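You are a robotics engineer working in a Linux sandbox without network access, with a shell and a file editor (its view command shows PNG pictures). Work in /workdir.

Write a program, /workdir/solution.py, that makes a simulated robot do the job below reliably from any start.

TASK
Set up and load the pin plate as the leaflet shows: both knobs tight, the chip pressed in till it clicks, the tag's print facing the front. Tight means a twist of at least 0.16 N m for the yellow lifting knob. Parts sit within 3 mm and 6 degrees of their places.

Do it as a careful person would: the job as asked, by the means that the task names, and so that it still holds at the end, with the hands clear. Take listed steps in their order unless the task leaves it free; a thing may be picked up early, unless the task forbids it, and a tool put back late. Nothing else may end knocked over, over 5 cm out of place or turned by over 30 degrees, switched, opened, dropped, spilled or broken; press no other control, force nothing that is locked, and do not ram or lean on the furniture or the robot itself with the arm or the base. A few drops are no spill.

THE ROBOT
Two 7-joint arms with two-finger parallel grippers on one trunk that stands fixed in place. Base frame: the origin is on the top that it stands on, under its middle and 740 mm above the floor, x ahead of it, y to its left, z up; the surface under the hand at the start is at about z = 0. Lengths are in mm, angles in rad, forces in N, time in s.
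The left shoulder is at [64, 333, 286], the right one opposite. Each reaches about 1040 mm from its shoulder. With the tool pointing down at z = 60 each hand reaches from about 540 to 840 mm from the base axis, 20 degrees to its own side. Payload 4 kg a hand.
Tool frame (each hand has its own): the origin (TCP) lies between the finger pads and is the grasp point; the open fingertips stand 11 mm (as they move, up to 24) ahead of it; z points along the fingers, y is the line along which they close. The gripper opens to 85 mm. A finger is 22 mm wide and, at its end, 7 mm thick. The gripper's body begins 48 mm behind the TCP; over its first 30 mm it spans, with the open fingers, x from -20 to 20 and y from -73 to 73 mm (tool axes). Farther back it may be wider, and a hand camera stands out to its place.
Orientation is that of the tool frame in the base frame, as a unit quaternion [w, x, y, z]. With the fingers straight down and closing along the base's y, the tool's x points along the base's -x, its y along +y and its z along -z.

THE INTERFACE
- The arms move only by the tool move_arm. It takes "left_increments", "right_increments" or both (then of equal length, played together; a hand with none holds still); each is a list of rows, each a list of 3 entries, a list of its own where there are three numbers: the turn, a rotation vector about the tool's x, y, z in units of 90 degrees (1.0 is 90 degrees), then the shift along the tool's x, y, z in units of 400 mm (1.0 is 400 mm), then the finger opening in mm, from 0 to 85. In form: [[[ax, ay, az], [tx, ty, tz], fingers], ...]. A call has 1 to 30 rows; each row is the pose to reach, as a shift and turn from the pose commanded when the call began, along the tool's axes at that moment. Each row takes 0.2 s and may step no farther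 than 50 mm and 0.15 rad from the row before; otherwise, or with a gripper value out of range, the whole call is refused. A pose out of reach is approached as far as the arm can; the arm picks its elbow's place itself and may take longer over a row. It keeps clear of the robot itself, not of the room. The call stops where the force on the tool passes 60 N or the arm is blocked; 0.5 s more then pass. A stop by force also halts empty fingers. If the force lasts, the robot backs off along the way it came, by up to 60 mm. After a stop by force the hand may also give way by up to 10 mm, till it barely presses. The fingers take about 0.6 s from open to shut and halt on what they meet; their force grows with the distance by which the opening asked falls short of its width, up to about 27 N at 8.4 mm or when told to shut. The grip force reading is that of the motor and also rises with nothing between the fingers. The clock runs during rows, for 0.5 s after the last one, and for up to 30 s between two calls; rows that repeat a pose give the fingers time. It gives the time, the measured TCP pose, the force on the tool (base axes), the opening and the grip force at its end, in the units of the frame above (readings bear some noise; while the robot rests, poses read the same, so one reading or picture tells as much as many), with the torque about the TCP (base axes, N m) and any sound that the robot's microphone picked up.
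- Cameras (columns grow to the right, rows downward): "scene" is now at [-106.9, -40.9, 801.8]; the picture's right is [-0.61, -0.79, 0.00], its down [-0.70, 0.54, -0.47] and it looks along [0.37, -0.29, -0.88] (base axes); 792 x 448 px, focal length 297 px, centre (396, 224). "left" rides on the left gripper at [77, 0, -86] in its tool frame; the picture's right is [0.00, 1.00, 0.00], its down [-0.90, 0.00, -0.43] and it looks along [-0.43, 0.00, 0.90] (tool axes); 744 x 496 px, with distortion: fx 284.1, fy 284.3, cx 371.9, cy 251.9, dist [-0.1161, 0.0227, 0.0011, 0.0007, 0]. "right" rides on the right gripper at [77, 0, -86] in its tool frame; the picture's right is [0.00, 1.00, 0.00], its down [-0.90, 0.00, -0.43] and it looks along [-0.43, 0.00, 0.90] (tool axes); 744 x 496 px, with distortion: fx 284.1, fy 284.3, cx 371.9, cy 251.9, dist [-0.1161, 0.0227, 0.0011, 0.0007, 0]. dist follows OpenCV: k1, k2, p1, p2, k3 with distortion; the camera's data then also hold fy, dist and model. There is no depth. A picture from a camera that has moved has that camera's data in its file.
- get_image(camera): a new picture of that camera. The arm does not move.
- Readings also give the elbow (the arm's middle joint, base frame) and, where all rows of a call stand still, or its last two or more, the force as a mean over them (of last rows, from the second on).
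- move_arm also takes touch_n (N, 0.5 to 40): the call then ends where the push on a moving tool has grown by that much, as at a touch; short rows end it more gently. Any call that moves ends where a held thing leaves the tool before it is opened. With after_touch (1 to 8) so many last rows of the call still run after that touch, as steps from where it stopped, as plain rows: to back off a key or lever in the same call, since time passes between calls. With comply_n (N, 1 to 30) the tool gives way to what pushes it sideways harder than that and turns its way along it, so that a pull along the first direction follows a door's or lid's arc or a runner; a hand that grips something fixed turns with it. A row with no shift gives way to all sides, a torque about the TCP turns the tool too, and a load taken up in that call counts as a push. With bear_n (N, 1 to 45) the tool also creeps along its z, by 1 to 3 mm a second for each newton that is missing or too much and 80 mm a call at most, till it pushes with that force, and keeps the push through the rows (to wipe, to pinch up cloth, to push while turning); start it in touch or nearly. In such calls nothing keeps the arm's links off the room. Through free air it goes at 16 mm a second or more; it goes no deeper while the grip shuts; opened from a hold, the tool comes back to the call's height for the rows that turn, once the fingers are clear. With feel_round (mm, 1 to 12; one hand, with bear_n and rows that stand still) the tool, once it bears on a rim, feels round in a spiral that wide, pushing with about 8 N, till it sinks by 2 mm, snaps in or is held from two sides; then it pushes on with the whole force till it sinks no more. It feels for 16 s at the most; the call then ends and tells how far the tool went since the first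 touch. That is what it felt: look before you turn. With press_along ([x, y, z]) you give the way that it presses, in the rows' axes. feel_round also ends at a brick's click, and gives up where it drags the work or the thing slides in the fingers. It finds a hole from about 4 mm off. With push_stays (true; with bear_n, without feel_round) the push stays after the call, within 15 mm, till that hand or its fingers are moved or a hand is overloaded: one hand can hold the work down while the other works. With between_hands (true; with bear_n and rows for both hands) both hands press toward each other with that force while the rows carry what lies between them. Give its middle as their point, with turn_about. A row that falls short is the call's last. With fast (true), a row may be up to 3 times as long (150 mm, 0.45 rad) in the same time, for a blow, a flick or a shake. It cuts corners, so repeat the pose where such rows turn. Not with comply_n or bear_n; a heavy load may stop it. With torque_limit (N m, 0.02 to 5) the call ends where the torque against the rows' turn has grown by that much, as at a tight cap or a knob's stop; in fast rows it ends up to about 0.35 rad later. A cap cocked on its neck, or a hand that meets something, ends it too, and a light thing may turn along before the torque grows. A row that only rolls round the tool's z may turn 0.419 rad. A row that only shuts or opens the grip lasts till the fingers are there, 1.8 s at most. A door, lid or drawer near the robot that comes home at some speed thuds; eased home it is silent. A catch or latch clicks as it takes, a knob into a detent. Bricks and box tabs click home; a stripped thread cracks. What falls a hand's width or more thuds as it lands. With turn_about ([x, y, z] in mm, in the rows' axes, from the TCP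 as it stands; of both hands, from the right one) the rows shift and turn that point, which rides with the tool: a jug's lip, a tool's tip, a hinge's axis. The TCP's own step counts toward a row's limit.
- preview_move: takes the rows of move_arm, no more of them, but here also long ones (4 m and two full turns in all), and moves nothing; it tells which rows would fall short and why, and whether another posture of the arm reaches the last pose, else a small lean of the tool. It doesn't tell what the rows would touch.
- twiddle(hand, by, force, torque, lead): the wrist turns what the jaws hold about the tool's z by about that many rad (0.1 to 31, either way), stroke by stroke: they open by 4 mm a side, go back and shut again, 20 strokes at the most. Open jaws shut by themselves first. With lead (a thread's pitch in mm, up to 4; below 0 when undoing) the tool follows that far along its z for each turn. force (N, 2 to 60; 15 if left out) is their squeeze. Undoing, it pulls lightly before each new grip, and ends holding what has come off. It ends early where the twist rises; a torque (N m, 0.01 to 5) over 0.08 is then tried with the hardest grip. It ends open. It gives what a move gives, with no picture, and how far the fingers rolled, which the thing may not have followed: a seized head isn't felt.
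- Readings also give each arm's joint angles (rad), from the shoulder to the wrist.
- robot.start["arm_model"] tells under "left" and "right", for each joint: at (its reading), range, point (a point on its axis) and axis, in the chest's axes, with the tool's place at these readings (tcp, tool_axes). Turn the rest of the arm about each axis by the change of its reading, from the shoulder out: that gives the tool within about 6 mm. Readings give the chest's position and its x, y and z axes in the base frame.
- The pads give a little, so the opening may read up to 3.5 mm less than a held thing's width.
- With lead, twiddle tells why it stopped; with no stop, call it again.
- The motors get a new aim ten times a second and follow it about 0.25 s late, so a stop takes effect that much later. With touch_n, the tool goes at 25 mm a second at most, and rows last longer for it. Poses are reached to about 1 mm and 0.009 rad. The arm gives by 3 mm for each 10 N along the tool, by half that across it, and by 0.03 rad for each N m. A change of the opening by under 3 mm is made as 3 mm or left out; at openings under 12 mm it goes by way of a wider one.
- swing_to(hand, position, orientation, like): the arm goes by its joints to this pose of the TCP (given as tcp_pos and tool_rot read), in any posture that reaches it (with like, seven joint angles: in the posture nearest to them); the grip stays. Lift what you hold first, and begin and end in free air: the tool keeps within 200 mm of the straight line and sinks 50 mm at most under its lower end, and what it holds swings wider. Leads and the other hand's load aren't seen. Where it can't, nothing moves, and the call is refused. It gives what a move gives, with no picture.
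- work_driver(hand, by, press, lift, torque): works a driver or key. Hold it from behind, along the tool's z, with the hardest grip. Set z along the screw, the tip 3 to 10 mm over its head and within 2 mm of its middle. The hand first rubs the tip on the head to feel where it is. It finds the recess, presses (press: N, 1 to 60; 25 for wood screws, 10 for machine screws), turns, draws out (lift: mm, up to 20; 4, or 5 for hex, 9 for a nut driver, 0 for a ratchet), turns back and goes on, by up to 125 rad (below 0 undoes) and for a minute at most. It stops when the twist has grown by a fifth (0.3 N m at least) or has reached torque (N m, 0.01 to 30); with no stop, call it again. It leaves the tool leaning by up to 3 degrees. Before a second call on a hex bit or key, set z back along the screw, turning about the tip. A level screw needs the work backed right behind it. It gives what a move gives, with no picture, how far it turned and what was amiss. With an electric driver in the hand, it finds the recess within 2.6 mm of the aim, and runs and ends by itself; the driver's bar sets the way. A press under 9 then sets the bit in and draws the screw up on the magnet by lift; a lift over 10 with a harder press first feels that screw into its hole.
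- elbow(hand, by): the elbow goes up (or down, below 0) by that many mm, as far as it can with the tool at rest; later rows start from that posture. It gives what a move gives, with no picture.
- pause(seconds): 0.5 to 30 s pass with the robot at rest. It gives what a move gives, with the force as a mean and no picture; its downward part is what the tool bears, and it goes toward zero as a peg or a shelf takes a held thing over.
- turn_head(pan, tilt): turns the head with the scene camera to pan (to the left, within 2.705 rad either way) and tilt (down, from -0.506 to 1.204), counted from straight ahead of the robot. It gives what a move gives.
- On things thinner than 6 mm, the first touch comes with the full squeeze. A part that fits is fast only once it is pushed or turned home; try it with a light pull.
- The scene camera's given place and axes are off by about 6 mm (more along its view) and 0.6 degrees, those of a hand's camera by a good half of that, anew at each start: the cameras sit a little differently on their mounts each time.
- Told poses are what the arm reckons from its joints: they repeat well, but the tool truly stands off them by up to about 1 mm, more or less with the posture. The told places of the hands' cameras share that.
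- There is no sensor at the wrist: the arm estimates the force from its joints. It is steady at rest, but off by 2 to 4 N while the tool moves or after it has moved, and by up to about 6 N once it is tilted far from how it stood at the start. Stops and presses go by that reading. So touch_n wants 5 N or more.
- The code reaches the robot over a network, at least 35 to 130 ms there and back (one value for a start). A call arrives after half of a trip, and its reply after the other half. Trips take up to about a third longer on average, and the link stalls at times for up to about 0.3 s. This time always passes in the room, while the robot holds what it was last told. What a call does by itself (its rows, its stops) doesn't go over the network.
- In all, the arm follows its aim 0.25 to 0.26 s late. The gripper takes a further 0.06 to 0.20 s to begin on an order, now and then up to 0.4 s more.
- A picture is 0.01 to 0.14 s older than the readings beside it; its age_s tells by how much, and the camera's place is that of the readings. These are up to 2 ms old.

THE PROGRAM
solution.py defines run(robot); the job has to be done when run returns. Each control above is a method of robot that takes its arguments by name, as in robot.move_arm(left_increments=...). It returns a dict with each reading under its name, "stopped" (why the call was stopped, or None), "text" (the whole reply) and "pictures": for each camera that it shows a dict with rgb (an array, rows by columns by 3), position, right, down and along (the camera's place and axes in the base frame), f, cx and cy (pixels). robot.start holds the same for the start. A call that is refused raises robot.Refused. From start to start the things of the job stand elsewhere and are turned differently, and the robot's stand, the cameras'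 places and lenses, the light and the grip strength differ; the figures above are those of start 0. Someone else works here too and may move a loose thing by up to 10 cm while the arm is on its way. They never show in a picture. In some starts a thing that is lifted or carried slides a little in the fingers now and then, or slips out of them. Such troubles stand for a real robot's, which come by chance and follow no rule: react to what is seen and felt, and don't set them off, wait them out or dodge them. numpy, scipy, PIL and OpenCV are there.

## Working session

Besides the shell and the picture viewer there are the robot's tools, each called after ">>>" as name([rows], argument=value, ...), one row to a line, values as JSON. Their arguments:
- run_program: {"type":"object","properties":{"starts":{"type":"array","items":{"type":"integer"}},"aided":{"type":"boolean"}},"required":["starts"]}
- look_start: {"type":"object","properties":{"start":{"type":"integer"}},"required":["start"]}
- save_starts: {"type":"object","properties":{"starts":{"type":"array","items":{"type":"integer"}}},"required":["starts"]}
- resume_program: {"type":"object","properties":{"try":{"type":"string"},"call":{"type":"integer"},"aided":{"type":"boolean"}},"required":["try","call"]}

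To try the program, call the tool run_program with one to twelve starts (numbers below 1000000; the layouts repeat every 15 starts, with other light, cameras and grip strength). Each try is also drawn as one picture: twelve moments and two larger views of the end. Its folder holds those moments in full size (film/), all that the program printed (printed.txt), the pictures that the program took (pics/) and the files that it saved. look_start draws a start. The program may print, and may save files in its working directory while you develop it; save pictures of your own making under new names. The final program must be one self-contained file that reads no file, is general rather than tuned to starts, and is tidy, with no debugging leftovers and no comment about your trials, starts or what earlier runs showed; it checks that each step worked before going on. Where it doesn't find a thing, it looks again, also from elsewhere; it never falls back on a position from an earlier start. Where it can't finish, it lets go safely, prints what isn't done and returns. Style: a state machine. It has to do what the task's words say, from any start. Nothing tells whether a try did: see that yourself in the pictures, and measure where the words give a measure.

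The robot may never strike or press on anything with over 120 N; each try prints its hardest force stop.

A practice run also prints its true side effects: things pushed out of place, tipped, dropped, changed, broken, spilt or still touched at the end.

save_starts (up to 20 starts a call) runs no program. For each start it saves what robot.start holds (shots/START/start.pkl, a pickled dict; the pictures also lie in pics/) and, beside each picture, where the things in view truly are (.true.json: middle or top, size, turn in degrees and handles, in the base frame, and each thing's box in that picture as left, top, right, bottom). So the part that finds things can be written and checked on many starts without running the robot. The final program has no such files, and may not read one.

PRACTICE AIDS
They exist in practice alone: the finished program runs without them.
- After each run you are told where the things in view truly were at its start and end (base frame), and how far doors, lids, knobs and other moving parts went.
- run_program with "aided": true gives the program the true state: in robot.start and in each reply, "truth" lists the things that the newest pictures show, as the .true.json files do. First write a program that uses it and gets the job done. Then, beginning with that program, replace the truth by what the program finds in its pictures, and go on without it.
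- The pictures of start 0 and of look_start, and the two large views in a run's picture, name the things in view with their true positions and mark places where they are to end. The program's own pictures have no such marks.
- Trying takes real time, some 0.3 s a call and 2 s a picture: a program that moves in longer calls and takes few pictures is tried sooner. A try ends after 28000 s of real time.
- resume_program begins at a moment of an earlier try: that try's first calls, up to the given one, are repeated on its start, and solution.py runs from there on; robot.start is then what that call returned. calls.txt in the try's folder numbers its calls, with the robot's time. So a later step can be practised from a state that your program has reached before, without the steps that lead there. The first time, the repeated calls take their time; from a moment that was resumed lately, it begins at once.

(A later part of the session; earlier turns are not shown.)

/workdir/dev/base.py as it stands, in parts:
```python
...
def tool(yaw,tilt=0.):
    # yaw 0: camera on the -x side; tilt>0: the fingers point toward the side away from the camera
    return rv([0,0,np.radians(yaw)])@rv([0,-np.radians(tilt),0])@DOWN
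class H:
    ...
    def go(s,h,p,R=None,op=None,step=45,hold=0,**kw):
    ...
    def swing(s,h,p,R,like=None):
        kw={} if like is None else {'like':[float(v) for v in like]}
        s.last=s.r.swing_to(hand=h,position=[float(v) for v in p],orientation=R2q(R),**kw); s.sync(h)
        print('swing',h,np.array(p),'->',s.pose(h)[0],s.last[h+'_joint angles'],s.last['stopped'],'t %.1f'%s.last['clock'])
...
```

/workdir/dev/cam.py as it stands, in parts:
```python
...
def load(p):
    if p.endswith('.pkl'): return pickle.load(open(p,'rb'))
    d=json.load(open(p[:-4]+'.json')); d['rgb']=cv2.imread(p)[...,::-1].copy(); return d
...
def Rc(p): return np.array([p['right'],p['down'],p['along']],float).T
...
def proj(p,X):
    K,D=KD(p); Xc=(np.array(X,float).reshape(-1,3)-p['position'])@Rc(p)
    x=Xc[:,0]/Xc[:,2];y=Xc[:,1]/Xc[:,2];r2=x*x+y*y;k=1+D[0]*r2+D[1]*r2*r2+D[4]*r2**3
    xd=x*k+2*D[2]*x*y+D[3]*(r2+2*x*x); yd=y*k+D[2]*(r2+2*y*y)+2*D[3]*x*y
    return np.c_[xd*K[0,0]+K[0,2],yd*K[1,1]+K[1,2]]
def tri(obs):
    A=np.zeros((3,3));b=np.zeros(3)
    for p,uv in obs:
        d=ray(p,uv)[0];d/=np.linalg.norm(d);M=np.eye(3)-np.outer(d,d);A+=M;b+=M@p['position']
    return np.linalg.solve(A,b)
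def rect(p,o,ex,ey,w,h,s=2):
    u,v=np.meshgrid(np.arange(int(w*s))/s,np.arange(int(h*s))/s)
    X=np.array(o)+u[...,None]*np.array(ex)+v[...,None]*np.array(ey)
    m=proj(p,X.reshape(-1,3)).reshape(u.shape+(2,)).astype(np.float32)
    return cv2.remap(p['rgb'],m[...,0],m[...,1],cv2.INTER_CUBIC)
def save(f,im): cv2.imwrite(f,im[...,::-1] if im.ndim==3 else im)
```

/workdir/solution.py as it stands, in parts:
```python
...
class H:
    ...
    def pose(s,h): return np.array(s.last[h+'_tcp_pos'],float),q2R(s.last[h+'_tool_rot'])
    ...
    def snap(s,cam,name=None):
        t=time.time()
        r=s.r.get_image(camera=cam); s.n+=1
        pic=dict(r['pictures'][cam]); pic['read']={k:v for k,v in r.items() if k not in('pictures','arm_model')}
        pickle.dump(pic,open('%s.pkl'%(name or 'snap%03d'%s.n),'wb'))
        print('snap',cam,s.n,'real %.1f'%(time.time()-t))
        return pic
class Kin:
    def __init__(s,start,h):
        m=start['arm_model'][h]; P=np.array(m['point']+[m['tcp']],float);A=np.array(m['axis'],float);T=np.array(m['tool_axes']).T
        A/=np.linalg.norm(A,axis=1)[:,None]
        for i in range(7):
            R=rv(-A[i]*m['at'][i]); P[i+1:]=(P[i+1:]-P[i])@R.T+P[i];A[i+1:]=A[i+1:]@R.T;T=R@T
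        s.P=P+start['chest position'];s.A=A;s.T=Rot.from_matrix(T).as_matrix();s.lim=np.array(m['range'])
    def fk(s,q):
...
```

```bash
cd /workdir; cat > dev/t4.py <<'EOF'
import sys,glob; sys.path.insert(0,'dev')
from cam import *
from scipy.optimize import least_squares
from scipy.spatial.transform import Rotation as Rot
from scipy.ndimage import map_coordinates, gaussian_filter
F=['002_start0/pics/%s.png'%n for n in('000_right','009_right','012_right','014_right','017_right','025_left','027_left','029_left')]+['003_start0/pics/%s.png'%n for n in('014_right','020_right','036_left')]+['004_start0/snap018.pkl']
P=[load('runs/'+f) for f in F]
def holes(dx=46,dy=51,r1=22.5,r2=28.5):
    H=[]
    for sx,sy in[(1,-1),(1,1),(-1,-1),(-1,1)]:
        for k in range(6):
            r=r2 if k%2==0 else r1;a=k*np.pi/3
            H.append([205+sx*dx+r*np.cos(a),-390+sy*dy+r*np.sin(a),16])
    return np.array(H)
def corr(p,d):
    q=dict(p);R=Rc(p)@Rot.from_rotvec(d[3:]).as_matrix();q['position']=p['position']+Rc(p)@d[:3];q['right'],q['down'],q['along']=R.T;return q
def find(p,X,rad=4.2,S=7):
    s=4;im=rect(p,X-[S+8,S+8,0],(0,1,0),(1,0,0),2*(S+8),2*(S+8),s).astype(np.float32).mean(2)
    g=np.mgrid[-7*s:7*s+1,-7*s:7*s+1]/s;r=np.hypot(*g)
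    ki=((r<rad)&(r>rad-1.5)).astype(np.float32);ko=((r>rad)&(r<rad+1.5)).astype(np.float32)
    I=cv2.filter2D(im,-1,ki/ki.sum());O=cv2.filter2D(im,-1,ko/ko.sum());sc=((O-I)/(O+10))[8*s:-8*s,8*s:-8*s]
    i,j=np.unravel_index(sc.argmax(),sc.shape)
    if not(0<i<sc.shape[0]-1 and 0<j<sc.shape[1]-1) or sc.max()<.2: return None
    di=(sc[i-1,j]-sc[i+1,j])/2/(sc[i-1,j]+sc[i+1,j]-2*sc[i,j]);dj=(sc[i,j-1]-sc[i,j+1])/2/(sc[i,j-1]+sc[i,j+1]-2*sc[i,j])
    return X+[(i+di)/s-S,(j+dj)/s-S,0]
obs=[]
for n,p in enumerate(P):
    for k,X in enumerate(holes()):
        uv=proj(p,X)[0]; Xc=(X-p['position'])@Rc(p)
        if not(10<uv[0]<734 and 10<uv[1]<440) or np.hypot(*Xc[:2])>1.5*Xc[2]: continue
        Y=find(p,X)
        if Y is not None: obs.append((n,k,proj(p,Y)[0]))
N=len(P)
def res(x):
    H=holes(x[0],x[1],x[2],x[3]); H[:,:2]+=x[4:6]; H[:,2]+=x[6]
    r=[]
    for n in range(N):
        o=[(k,uv) for m,k,uv in obs if m==n]
        q=corr(corr(P[n],x[7:13] if 'left' in F[n] else x[13:19]),x[19+6*n:25+6*n])
        if o: r.append((proj(q,H[[k for k,_ in o]])-[uv for _,uv in o]).ravel()/.3)
    return np.r_[np.concatenate(r),(x[19:].reshape(-1,6)/[.5,.5,.5,.002,.002,.002]).ravel(),(x[7:19].reshape(2,6)/[4,4,4,.01,.01,.01]).ravel()]
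s=least_squares(res,np.r_[46,51,22.5,28.5,np.zeros(15+6*N)],loss='cauchy',x_scale='jac')
x=s.x;print(x[:7]);np.set_printoptions(precision=3);print(x[7:19].reshape(2,6)*[1,1,1,57,57,57]);print(x[19:].reshape(-1,6)*[1,1,1,57,57,57]);r=s.fun[:2*len(obs)]*.3;print(len(obs),np.median(abs(r)),(abs(r)>1).sum())
Q=[corr(corr(P[n],x[7:13] if 'left' in F[n] else x[13:19]),x[19+6*n:25+6*n]) for n in range(N)]
pickle.dump((Q,x),open('dev/ba.pkl','wb'))
def R(n,c,w,h,s):
    im=rect(Q[n],np.array(c,float)+[x[4]-h/2,x[5]-w/2,x[6]],(0,1,0),(1,0,0),w,h,s).copy()
    for k in range(-30,31,5):
        cv2.line(im,(int((w/2+k)*s),0),(int((w/2+k)*s),14 if k==0 else 6),(255,0,0),1);cv2.line(im,(0,int((h/2+k)*s)),(14 if k==0 else 6,int((h/2+k)*s)),(255,0,0),1)
    return im
rows=[np.hstack([R(2,(135,-515,16),60,30,8),R(3,(135,-515,16),60,30,8),R(8,(135,-515,16),60,30,8)]),
np.hstack([R(2,(205,-520,16),30,30,8),R(3,(205,-520,16),30,30,8),R(8,(205,-520,16),30,30,8),R(9,(205,-520,16),30,30,8),R(6,(205,-260,16),30,30,8),R(10,(205,-260,16),30,30,8)]),
np.hstack([R(6,(270,-260,16),30,30,8),R(7,(270,-260,16),30,30,8),R(11,(270,-260,16),30,30,8),R(6,(228.5,-339,16),30,30,8),R(3,(228.5,-441,16),30,30,8),R(2,(228.5,-441,16),30,30,8)])]
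save('pics/m.png',np.vstack(rows))
EOF
python3 dev/t4.py
```

```text
[45.96 51.98 22.71 28.72 -4.86  0.89  3.67]
[[ 1.556 -2.745  0.279  0.144  0.222 -0.113]
 [ 3.698  2.081 -2.618 -0.105 -0.028 -0.212]]
[[-0.007 -0.     0.048  0.012 -0.     0.007]
 [-0.01  -0.011 -0.145  0.017  0.008  0.007]
 [-0.033 -0.046 -0.008  0.003 -0.021  0.004]
 [ 0.111  0.048  0.251  0.004 -0.003  0.003]
 [ 0.017  0.054 -0.142 -0.025  0.043 -0.02 ]
 [-0.     0.     0.     0.    -0.    -0.   ]
 [ 0.021 -0.029  0.005  0.005  0.008 -0.004]
 [-0.     0.     0.    -0.     0.    -0.   ]
 [-0.043  0.077 -0.061 -0.01  -0.025 -0.006]
 [-0.07  -0.047  0.115 -0.014 -0.001 -0.006]
 [ 0.    -0.    -0.     0.     0.     0.   ]
 [ 0.07  -0.047 -0.054  0.009  0.002  0.003]]
121 0.04643623586767376 3
```

View /workdir/pics/m.png

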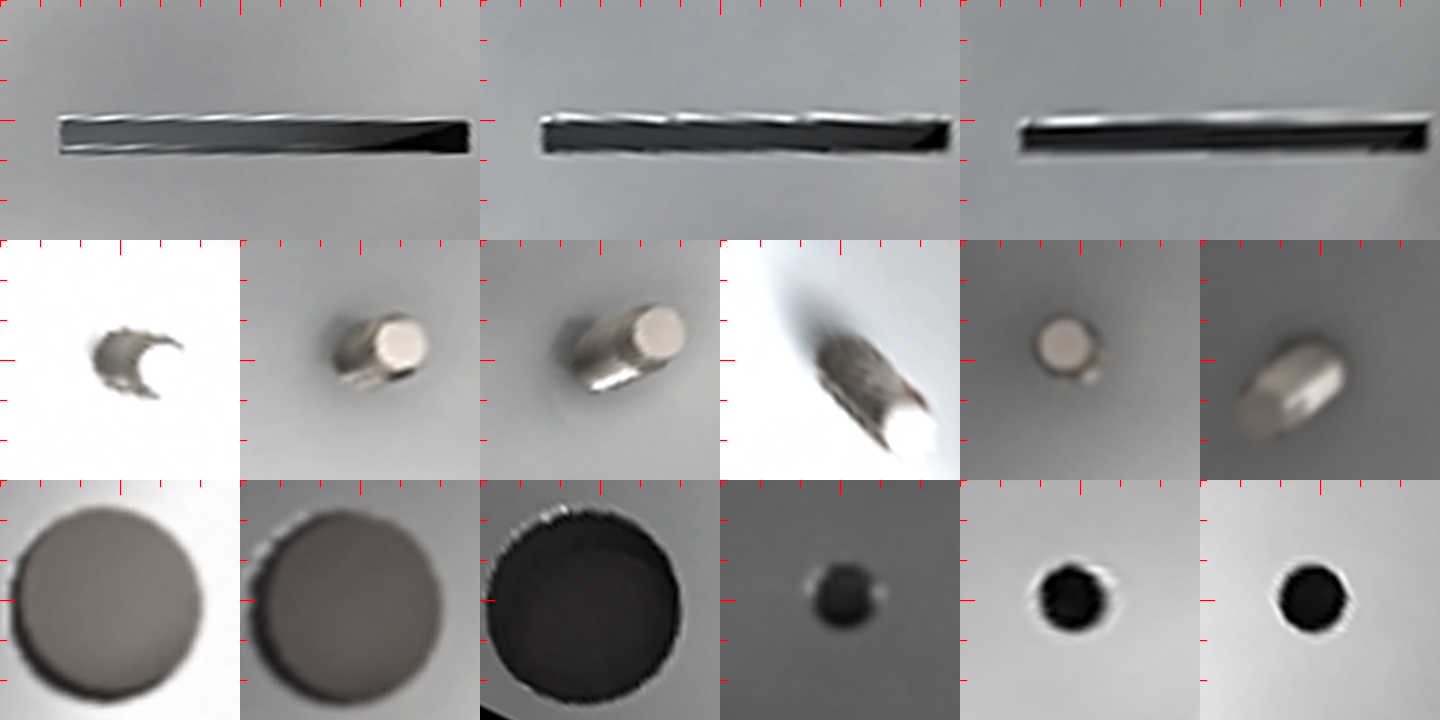

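```bash
cd /workdir; cat > dev/t5.py <<'EOF'
import sys,glob; sys.path.insert(0,'dev')
from cam import *
Q,x=pickle.load(open('dev/ba.pkl','rb'))
off=np.array([x[4],x[5],x[6]]); C=np.array([205,-390,16])+off
def ob(n,c,col,row): # pixel in the 240 px tile
    X=np.array(c,float)+off+[(row-120)/8,(col-120)/8,0]; return (Q[n],proj(Q[n],X)[0])
a=(205,-520,16);b=(205,-260,16)
print('stud R',tri([ob(2,a,163,130),ob(3,a,400-240,344-240),ob(8,a,659-480,331-240),ob(9,a,911-720,430-240)])-C)
print('stud L',tri([ob(6,b,1065-960,344-240),ob(10,b,1260-1200,416-240)])-C)
def R(n,c,w,h,s,ex=(0,1,0),ey=(1,0,0)):
    ex=np.array(ex);ey=np.array(ey)
    im=rect(Q[n],np.array(c,float)+C-ex*w/2-ey*h/2,ex,ey,w,h,s).copy()
    for k in range(-200,201,10):
        for m in range(-200,201,10): cv2.circle(im,(int((w/2+k)*s),int((h/2+m)*s)),2 if k%50==0 and m%50==0 else 0,(255,0,0),-1)
    return im
A=np.hstack([R(1,(0,0,0),340,220,2.6),R(1,(30,-260,-4),120,220,2.6),R(5,(30,260,-4),120,220,2.6)])
p=load('runs/003_start0/snap012.pkl')
from scipy.spatial.transform import Rotation as Rot
d=x[7:13];p['position']=p['position']+Rc(p)@d[:3];p['right'],p['down'],p['along']=(Rc(p)@Rot.from_rotvec(d[3:]).as_matrix()).T;Q.append(p)
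B=np.hstack([R(12,(50,278,10),30,50,10,(1,0,0),(0,0,-1)),R(6,(66,128,0),50,50,10),R(11,(66,128,0),50,50,10)]);B=np.pad(B,((0,0),(0,A.shape[1]-B.shape[1]),(0,0)))
save('pics/m.png',np.vstack([A,B])); print(Q[11]['position']-C,Q[6]['position']-C)
EOF
python3 dev/t5.py
```

```text
stud R [  -0.14 -130.06    7.23]
stud L [  0.1  130.67   9.72]
[198.64 178.65 199.89] [ 31.12 168.4  184.49]
```

View /workdir/pics/m.png

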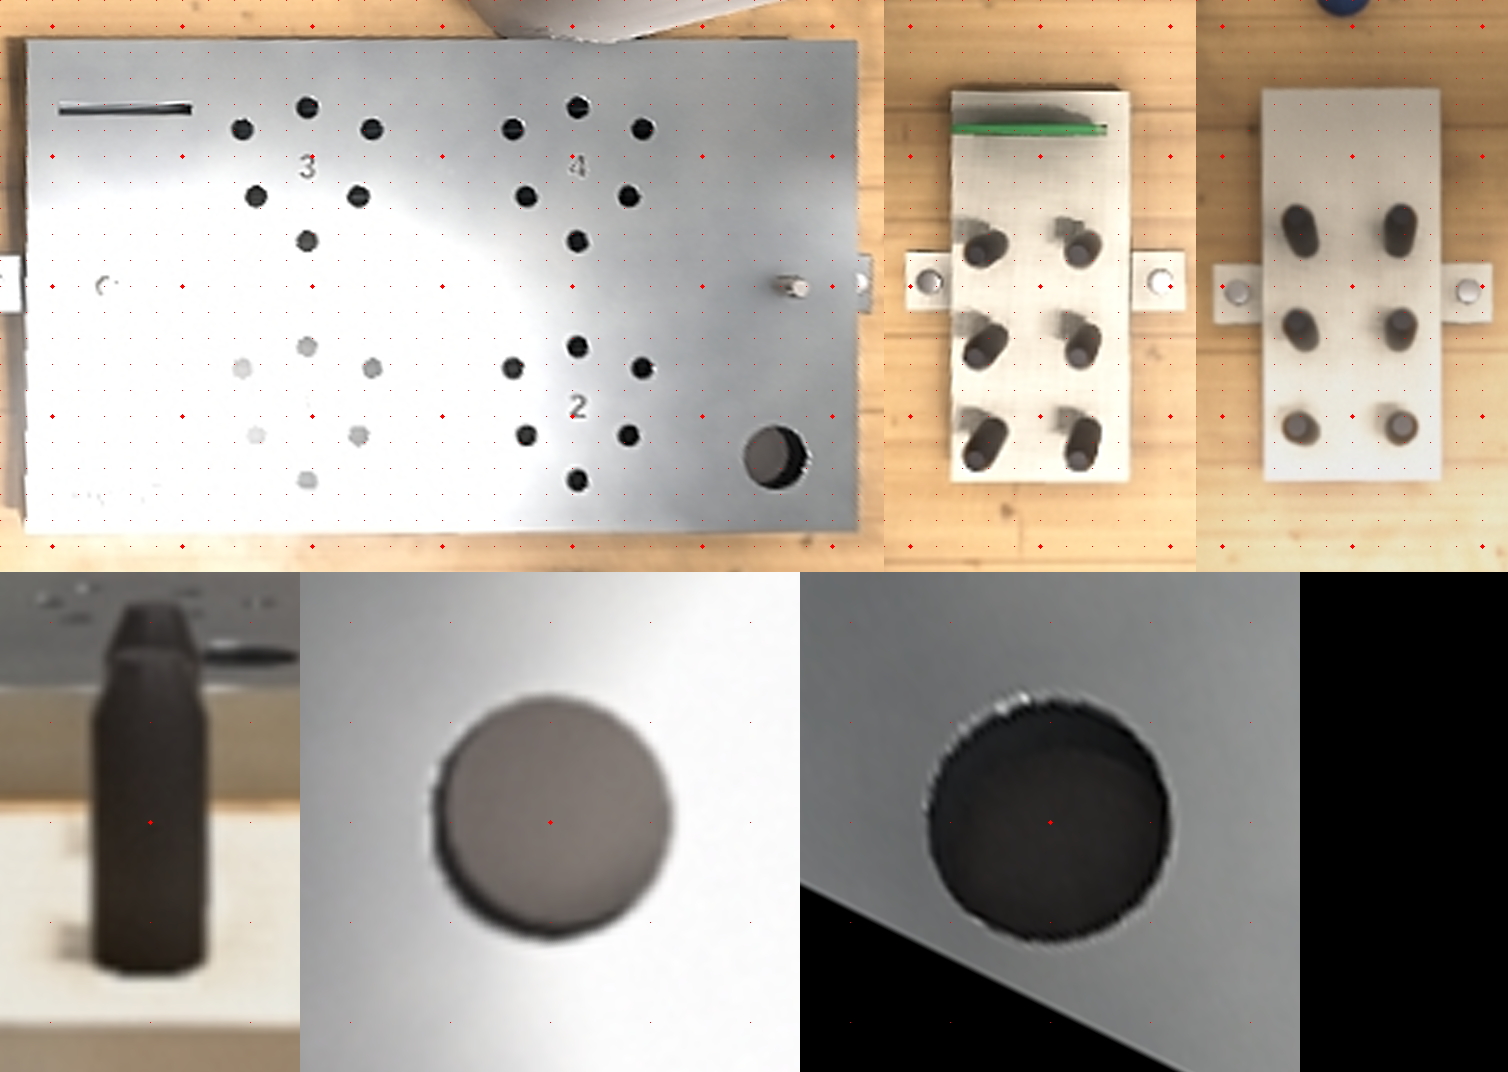

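```bash
cd /workdir
mkdir -p src; cat > src/00_head.py <<'EOF'
"""Sets up and loads the pin plate as the leaflet shows.

Order of work: twelve pins; tag, chip and both knobs; four billets.
Units are mm, rad, N and s, in the base frame unless a name says otherwise.
"""
import itertools
from dataclasses import dataclass, field

import cv2
import numpy as np
from scipy.ndimage import map_coordinates
from scipy.optimize import least_squares
from scipy.spatial.transform import Rotation

SIDES = ("right", "left")
UP = np.array([0.0, 0.0, 1.0])


class Setback(Exception):
    """A step did not work out; the state machine looks again and retries."""


# ---------------------------------------------------------------- geometry

def vec(*values):
    return np.array(values, float)


def norm(v):
    return np.linalg.norm(v, axis=-1)


def unit(v):
    return v / np.maximum(norm(v), 1e-9)[..., None]


def wrap(angle):
    return (angle + np.pi) % (2 * np.pi) - np.pi


def turn(rotvec):
    return Rotation.from_rotvec(rotvec).as_matrix()


def turn_of(matrix):
    return Rotation.from_matrix(matrix).as_rotvec()


def about(axis, angle):
    """Rotation matrices about the y (1) or z (2) axis, for an array of angles."""
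    angle = np.asarray(angle, float)
    i, j = (axis + 1) % 3, (axis + 2) % 3
    m = np.zeros(angle.shape + (3, 3))
    m[..., axis, axis] = 1
    m[..., i, i] = m[..., j, j] = np.cos(angle)
    m[..., j, i] = np.sin(angle)
    m[..., i, j] = -np.sin(angle)
    return m


def level(angle):
    """The level unit vector with this compass angle."""
    return np.stack([np.cos(angle), np.sin(angle), np.zeros_like(angle)], -1)


def tool_axes(heading, lean):
    """A tool with level jaws. Its camera stands out toward `heading`, and its
    fingers point that way by `lean` from straight down."""
    return about(2, heading) @ about(1, -np.asarray(lean)) @ np.diag([1.0, -1.0, -1.0])


EOF
cat > src/10_arm.py <<'EOF'
# -------------------------------------------------------------- kinematics

class Arm:
    """Forward and inverse kinematics of one arm, for arrays of postures."""

    AXES = (2, 1, 2, 1, 2, 1, 2)
    FLANGE = np.diag([-1.0, -1.0, 1.0])

    def __init__(self, start, side):
        model = start["arm_model"][side]
        points = np.array(model["point"] + [model["tcp"]], float)
        axes = unit(np.array(model["axis"], float))
        for i, angle in enumerate(model["at"]):
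            back = turn(-axes[i] * angle)
            points[i + 1:] = (points[i + 1:] - points[i]) @ back.T + points[i]
            axes[i + 1:] = axes[i + 1:] @ back.T
        points += start["chest position"]
        self.sign = np.round(axes[:, 1] + axes[:, 2])
        self.limits = np.array(model["range"], float)
        self.root = points[0]
        self.links = np.diff(points, axis=0)
        self.shoulder = vec(*points[0, :2], points[1, 2])
        self.upper, self.fore, self.hand = np.diff(points[[1, 3, 5, 7], 2])

    def forward(self, q):
        """The seven joints' places and the TCP (..., 8, 3), and the tool's axes."""
        angles = np.asarray(q) * self.sign
        frame = np.eye(3)
        points = [np.broadcast_to(self.root, angles.shape[:-1] + (3,))]
        for i, axis in enumerate(self.AXES):
            frame = frame @ about(axis, angles[..., i])
            points.append(points[-1] + frame @ self.links[i])
        return np.stack(points, -2), frame @ self.FLANGE

    @staticmethod
    def _zyz(m, flip):
        return (np.arctan2(flip * m[..., 1, 2], flip * m[..., 0, 2]),
                flip * np.arccos(np.clip(m[..., 2, 2], -1, 1)),
                np.arctan2(flip * m[..., 2, 1], -flip * m[..., 2, 0]))

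    def inverse(self, pos, axes, style):
        """Postures for tool poses, and whether each reaches its pose. A style
        is (swivel of the elbow, sign of joint 2, sign of joint 6)."""
        swivel, shoulder_flip, wrist_flip = np.moveaxis(np.asarray(style), -1, 0)
        wrist = pos - self.hand * axes[..., 2]
        aim = wrist
        for _ in range(3):
            ahead, span = unit(aim - self.shoulder), norm(aim - self.shoulder)
            cosine = (span ** 2 - self.upper ** 2 - self.fore ** 2) / (2 * self.upper * self.fore)
            bend = np.arccos(np.clip(cosine, -1, 1))
            rise = np.arctan2(self.fore * np.sin(bend), self.upper + self.fore * np.cos(bend))
            across = unit(np.cross(UP, ahead))
            over = np.cross(ahead, across)
            c, s = np.cos(swivel)[..., None], np.sin(swivel)[..., None]
            y = c * across - s * over
            z = np.cos(rise)[..., None] * ahead + np.sin(rise)[..., None] * (c * over + s * across)
            upper = np.stack([np.cross(y, z), y, z], -1)
            rest = np.swapaxes(upper @ about(1, bend), -1, -2) @ axes @ self.FLANGE
            q = np.stack(self._zyz(upper, shoulder_flip) + (bend,) + self._zyz(rest, wrist_flip), -1)
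            q = q * self.sign
            miss = pos - self.forward(q)[0][..., 7, :]
            aim = aim + miss
        return q, norm(miss) < 2.0

    def slack(self, q):
        """How far each joint is from its nearer end."""
        return np.minimum(q - self.limits[:, 0], self.limits[:, 1] - q)

    def balls(self, q):
        """Balls that cover the moving links: (..., n, 3) middles, and their radii."""
        p = self.forward(q)[0]
        spans = ((1, 3, (0.3, 0.45, 0.6, 0.75, 0.9, 1.0), 56), (3, 5, (0.2, 0.4, 0.6, 0.8, 1.0), 50),
                 (5, 6, (0.25, 0.5, 0.75), 42))
        middles = [p[..., a, :] * (1 - t) + p[..., b, :] * t for a, b, ts, _ in spans for t in ts]
        return np.stack(middles, -2), np.array([r for _, _, ts, r in spans for _ in ts], float)


def fingertip(opening):
    """How far the fingertips stand ahead of the TCP at an opening."""
    link = 57.0
    return 24.0 - link + np.sqrt(link ** 2 - max(opening / 2 - 6.0, 0.0) ** 2)


def hand_balls(opening):
    """Balls (x, y, z, radius) that cover the gripper and its cameras, in the tool frame."""
    tip, half = fingertip(opening), opening / 2
    knee = vec(53 + 0.12 * opening, -68 - 0.28 * opening)
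    balls = []
    for s in (-1, 1):
        balls += [(x, s * (half + 3.5), tip - back, 3.9) for x in (-7.7, 7.7) for back in (3.3, 12, 21, 30)]
        balls += [(0, s * (half + 8), tip - back, 6.5) for back in (12, 23, 34)]
        for x in (-9, 9):
            balls += [(x, s * (half + out), tip - 46, 10) for out in (8, 22)]
            for t in (0.5, 1.0):
                y, z = vec(half + 24, tip - 50) * (1 - t) + knee * t
                balls.append((x, s * y, z, 12))
        balls += [(0, s * 12, -68, 20), (0, s * 22, -92, 23), (83, s * 8, -103, 22), (62, s * 26, -160, 25)]
    balls += [(0, 0, z, 39) for z in (-132, -165)] + [(55, 0, -120, 14)]
    return np.array(balls, float)


def carry(balls, pos, axes):
    """The middles of tool-frame balls at tool poses: (..., n, 3)."""
    return pos[..., None, :] + balls[:, :3] @ np.swapaxes(axes, -1, -2)


class Obstacles:
    """Upright cylinders, boxes and capsules that the arm has to stay out of."""

    def __init__(self):
        self.posts, self.boxes, self.capsules = [], [], []

    def post(self, place, radius, top):
        self.posts.append((place[0], place[1], radius, top))

    def box(self, middle, half, axes):
        self.boxes.append((np.asarray(middle, float), np.asarray(half, float), axes))

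    def capsule(self, a, b, radius):
        self.capsules.append((np.asarray(a, float), np.asarray(b, float), radius))

    def gap(self, middles, radii):
        """The least distance from each set of balls (..., n, 3) to anything, bench included."""
        gap = middles[..., 2].copy()
        if self.posts:
            posts = np.array(self.posts)
            low = middles[..., 2] - radii < posts[:, 3].max() + 30
            p = middles[low][:, None, :]
            out = np.hypot(p[..., 0] - posts[:, 0], p[..., 1] - posts[:, 1]) - posts[:, 2]
            over = p[..., 2] - posts[:, 3]
            d = np.hypot(np.maximum(out, 0), np.maximum(over, 0)) + np.minimum(np.maximum(out, over), 0)
            gap[low] = np.minimum(gap[low], d.min(-1))
        for middle, half, axes in self.boxes:
            out = np.abs((middles - middle) @ axes) - half
            gap = np.minimum(gap, norm(np.maximum(out, 0)) + np.minimum(out.max(-1), 0))
        for a, b, radius in self.capsules:
            gap = np.minimum(gap, segment_gap(middles, a, b) - radius)
        return (gap - radii).min(-1)


def segment_gap(points, a, b):
    """Distance from points to the segment a-b."""
    t = np.clip(((points - a) * (b - a)).sum(-1) / np.maximum(((b - a) ** 2).sum(-1), 1e-9), 0, 1)
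    return norm(points - a - t[..., None] * (b - a))


EOF
cat > dev/t6.py <<'EOF'
for f in('00_head','10_arm'): exec(open(f'src/{f}.py').read())
import pickle,time
np.set_printoptions(precision=2,suppress=True,linewidth=200)
d=pickle.load(open('shots/0/start.pkl','rb'))
A={s:Arm(d,s) for s in SIDES}
print(A['right'].forward(d['right_joint angles'])[0][7],d['right_tcp_pos'],A['left'].forward(d['left_joint angles'])[0][7],d['left_tcp_pos'])
O=Obstacles()
for y in(-330,330): O.capsule((60,y,0),(60,y,170),52);O.capsule((60,y,225),(60,y,300),66)
O.post((0,0),55,80);O.box((15,0,95),(70,28,18),np.eye(3));O.capsule((0,0,100),(-150,0,740),30)
styles=np.array([(sw,a,b) for sw in np.radians([-45,-30,-15,0,15,30,45]) for a in(1,-1) for b in(1,-1)])
H=np.radians(np.arange(0,360,10))
def row(side,P,lean):
    arm=A[side];R=tool_axes(H,np.radians(lean)*np.ones(len(H)));pos=np.array(P,float)-R[...,2]*12
    ok=np.ones((len(H),len(styles)),bool)
    for dz in(0,90):
        p=pos+[0,0,dz]
        q,r=arm.inverse(p[:,None]+np.zeros((1,len(styles),1)),R[:,None],styles[None]); ok&=r&(arm.slack(q).min(-1)>.08)&(abs(q[...,2])<2)&(abs(q[...,5])>.2)
        hb=hand_balls(24); g=O.gap(carry(hb,p,R),hb[:,3]); ok&=(g>2)[:,None]
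        m,rr=arm.balls(q); ok&=O.gap(m[...,6:,:],rr[6:])>2
    pos6=(ok&(styles[:,2]>0)).any(1);neg=(ok&(styles[:,2]<0)).any(1)
    return ''.join('#' if a and b else '+' if a else '-' if b else '.' for a,b in zip(pos6,neg))
t=time.time()
print(' '*22+'0        90       180      270')
for side in SIDES:
  for P in [(131,-338,39),(140,-417,39),(275,-338,39),(275,-542,39),(140,-567,39),(214,-248,35),(286,-112,35),(286,-768,35),(44,-413,50)]:
    print(side,str(P).ljust(16),' | '.join(row(side,P,l) for l in(0,20,35,50)))
print(time.time()-t)
EOF
python3 dev/t6.py
```

```text
[ 166.46 -662.41  320.53] [167.2, -662.5, 320.1] [451.84 -85.07 276.  ] [451.8, -84.6, 276.0]
                      0        90       180      270
right (131, -338, 39)  .................................... | .................................... | .................................... | ................###.................
right (140, -417, 39)  .................................... | .................................... | .......#############................ | ....####################............
right (275, -338, 39)  .................................... | ..........################-......... | ........####################........ | .......######################+......
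right (275, -542, 39)  #################################### | .+#########################......... | ..########################.......... | ..########################-.........
right (140, -567, 39)  #################################### | .####################............... | .#####################.............. | #######################.............
right (214, -248, 35)  .................................... | ................###########......... | .............#################...... | ...........#####################....
right (286, -112, 35)  #################################### | ..........########################## | ...........########################. | ..........########################--
right (286, -768, 35)  #################################### | #################################### | #################################### | ########.........############..-####
right (44, -413, 50)   .................................... | .................................... | .................................... | .###############....................
left (131, -338, 39)  .................................... | .................................... | .................................... | ....................................
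left (140, -417, 39)  .................................... | .................................... | .....................##............. | ....................####............
left (275, -338, 39)  #################################### | ..#.................###############. | ....................#############... | .....................############...
left (275, -542, 39)  .................................... | .................................... | ...........................####..... | .........................#####......
left (140, -567, 39)  .................................... | .................................... | .................................... | ........................###.........
left (214, -248, 35)  #################################### | .......############################. | ................+##################. | ..................#################.
left (286, -112, 35)  #################################### | #################################### | #################################### | ###....#.........############..#####
left (286, -768, 35)  .................................... | .................................... | .................................... | ....................................
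left (44, -413, 50)   .................................... | .................................... | .................................... | ....................................
1.3679249286651611
```

```bash
cd /workdir; sed -i 's/for l in(0,20,35,50)/for l in(-40,-30,-20,42)/' dev/t6.py; python3 dev/t6.py | head -11
cat > dev/e4.py <<'EOF'
def run(robot):
    np.set_printoptions(precision=1,suppress=True,linewidth=200)
    arm=Arm(robot.start,'right')
    h=H(robot)
    h.go('left',[450,200,300],tool(0))
    def probe(p0,R,style,direction):
        q,ok=arm.inverse(p0,R,np.array(style)); 
        try: h.swing('right',p0,R,q)
        except robot.Refused as e: print('refused',e); return
        d=R.T@direction
        rows=[[[0,0,0],list(d*k*4/400),24.] for k in range(1,31)]
        t=time.time();txt=robot.preview_move(right_increments=rows)['text']; print(time.time()-t,txt[:400])
        import re
        m=re.search(r'row (\d+)',txt)
        if m:
            p=p0+direction*4*(int(m.group(1))-1); hb=hand_balls(85); c=carry(hb,p,R)
            g=segment_gap(c,vec(60,-330,0),vec(60,-330,290))-hb[:,3]; k=g.argmin(); print('   last ok',p,'ball',hb[k],'at',c[k],'axis gap',g[k])
    for z,head,lean,style in[(110,160,35,(0,1,1)),(110,160,50,(0,1,1)),(110,0,-30,(0,1,1)),(200,0,-45,(0,1,1)),(200,160,50,(0,1,1)),(200,160,35,(0,1,1))]:
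        probe(vec(200,-335,z),tool_axes(np.radians(head),np.radians(lean)),style,vec(-1,0,0))
EOF
cat src/00_head.py src/10_arm.py dev/base.py dev/e4.py > solution.py
```

```text
[ 166.46 -662.41  320.53] [167.2, -662.5, 320.1] [451.84 -85.07 276.  ] [451.8, -84.6, 276.0]
                      0        90       180      270
right (131, -338, 39)  #.................................## | .................................... | .................................... | ....................................
right (140, -417, 39)  ###.....................############ | ...........................######### | .................................... | ......################..............
right (275, -338, 39)  ###########...............########## | #########+.................######### | #########...................######## | ........#####################.......
right (275, -542, 39)  ########............################ | ########............################ | #########..........+################ | ..########################..........
right (140, -567, 39)  ####..............################## | ###+...............################# | ###................################# | ######################-.............
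right (214, -248, 35)  #############.................###### | ###########....................##### | #########.........................## | ............###################.....
right (286, -112, 35)  #################............####### | #################...........-####### | ##################..........######## | ..........-#######################-.
right (286, -768, 35)  ############################.....### | #################################### | #################################### | #########......#####################
right (44, -413, 50)   .....................+##########.... | .................................... | .................................... | ...##########.......................
```

>>> run_program(starts=[3])

```text
start 3: the program ran to its end; ended at 41 s after 13 calls; force stops 0; side effects: none; picture: runs/005_start3/film.png
truly, at the start (base frame, mm): nest pin middle [286.0, -668.0, 25.0], turned 90.0 degrees; nest pin middle [286.0, -632.0, 25.0], turned 90.0 degrees; nest pin middle [250.0, -668.0, 25.0], turned 90.0 degrees; nest pin middle [286.0, -148.0, 25.0], turned 90.0 degrees; nest pin middle [286.0, -112.0, 25.0], turned 90.0 degrees; nest pin middle [250.0, -148.0, 25.0], turned 90.0 degrees; nest pin middle [250.0, -632.0, 25.0], turned 90.0 degrees; nest pin middle [214.0, -668.0, 25.0], turned 90.0 degrees; nest pin middle [214.0, -632.0, 25.0], turned 90.0 degrees; nest pin middle [250.0, -112.0, 25.0], turned 90.0 degrees; nest pin middle [214.0, -148.0, 25.0], turned 90.0 degrees; nest pin middle [214.0, -112.0, 25.0], turned 90.0 degrees; brass billet middle [4.0, -665.0, 30.0], turned -39.0 degrees; aluminium billet middle [251.0, 5.0, 30.0], turned 170.0 degrees; aluminium billet middle [142.0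, -773.0, 30.0], turned 99.0 degrees; brass billet middle [76.0, -226.0, 30.0], turned -35.0 degrees
truly, at the end (base frame, mm): nest pin middle [286.0, -148.0, 25.0], turned 90.0 degrees; nest pin middle [286.0, -112.0, 25.0], turned 90.0 degrees; nest pin middle [250.0, -148.0, 25.0], turned 90.0 degrees; nest pin middle [250.0, -112.0, 25.0], turned 90.0 degrees; nest pin middle [214.0, -148.0, 25.0], turned 90.0 degrees; nest pin middle [214.0, -112.0, 25.0], turned 90.0 degrees; brass billet middle [4.0, -665.0, 30.0], turned -39.0 degrees; aluminium billet middle [251.0, 5.0, 30.0], turned 170.0 degrees; aluminium billet middle [142.0, -773.0, 30.0], turned 99.0 degrees; brass billet middle [76.0, -226.0, 30.0], turned -35.0 degrees; green order tag middle [170.0, -650.0, 27.0], turned 90.0 degrees; yellow lifting knob middle [36.0, -604.0, 15.0], turned 124.0 degrees; yellow lifting knob middle [11.0, -200.0, 15.0], turned 88.0 degrees; blue data chip middle [179.0, -125.0, 26.0], turned 86.0 degrees; blue soft jaw middle [300.0, 239.0, 17.0], turned -90.0 degrees; leaflet middle [-142.0, -397.0, 133.0], turned 86.0 degrees
rt by 4.0 mm and 0.0 rad; no clear posture reaches the last pose from here)
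   last ok [ 140. -335.  110.] ball [  83.   -8. -103.   22.] at [ 128.9 -339.5  242. ] axis gap 47.537820201189376
swing right [ 200. -335.  110.] -> [ 200.3 -334.6  110.1] [-0.276, 0.705, -0.058, 2.11, -0.068, 1.194, 3.063] None t 18.6
0.5011124610900879 right hand would fall short: row 18, 19, 20, 21, 22, 23, 24, 25, 26, 27, 28, 29, 30 (row 18: the arm would meet the robot's body; short by 4.0 mm and 0.0 rad; no clear posture reaches the last pose from here)
   last ok [ 132. -335.  110.] ball [  7.7 -46.    7.5   3.9] at [ 106.2 -374.6  111.1] axis gap 60.3189837765939
swing right [ 200. -335.  110.] -> [ 200.3 -334.7  110.2] [-0.021, 0.426, -0.005, 2.323, 0.017, 0.915, 0.005] None t 28.1
0.7443945407867432 right hand would fall short: row 21, 22, 23, 24, 25, 26, 27, 28, 29, 30 (row 21: joint 4 at its end (1 is at the shoulder); short by 6.0 mm and 0.0 rad; no clear posture reaches the last pose from here)
   last ok [ 120. -335.  110.] ball [ -7.7 -46.    7.5   3.9] at [ 109.6 -289.   107.4] axis gap 60.445103449273354
swing right [ 200. -335.  200.] -> [ 200.1 -335.4  200.1] [-0.019, 0.412, -0.002, 2.084, 0.014, 1.424, 0.012] None t 30.4
0.39963221549987793 right hand would fall short: row 22, 23, 24, 25, 26, 27, 28, 29, 30 (row 22: the arm would meet the robot's body; short by 3.0 mm and 0.0 rad; no clear posture reaches the last pose from here)
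   last ok [ 116. -335.  200.] ball [ -7.7 -46.    7.5   3.9] at [ 105.3 -289.   200.2] axis gap 57.17353354075543
swing right [ 200. -335.  200.] -> [ 199.7 -335.5  199.6] [-0.286, 0.483, -0.066, 2.059, -0.073, 1.464, 3.04] None t 39.9
1.0533015727996826 right hand would fall short: row 18, 19, 20, 21, 22, 23, 24, 25, 26, 27, 28, 29, 30 (row 18: the arm would meet the robot's body; short by 4.0 mm and 0.0 rad; no clear posture reaches the last pose from here)
   last ok [ 132. -335.  200.] ball [  7.7 -46.    7.5   3.9] at [ 106.2 -374.6  201.1] axis gap 60.3189837765939
swing right [ 200. -335.  200.] -> [ 200.1 -334.6  199.8] [-0.223, 0.264, -0.014, 2.171, -0.077, 1.314, 3.044] None t 41.3
0.5477426052093506 right hand would fall short: row 17, 18, 19, 20, 21, 22, 23, 24, 25, 26, 27, 28, 29, 30 (row 17: the arm would meet the robot's body; short by 4.0 mm and 0.0 rad; no clear posture reaches the last pose from here)
   last ok [ 136. -335.  200.] ball [  83.   -8. -103.   22.] at [ 124.9 -339.5  332. ] axis gap 55.86313127119239
```

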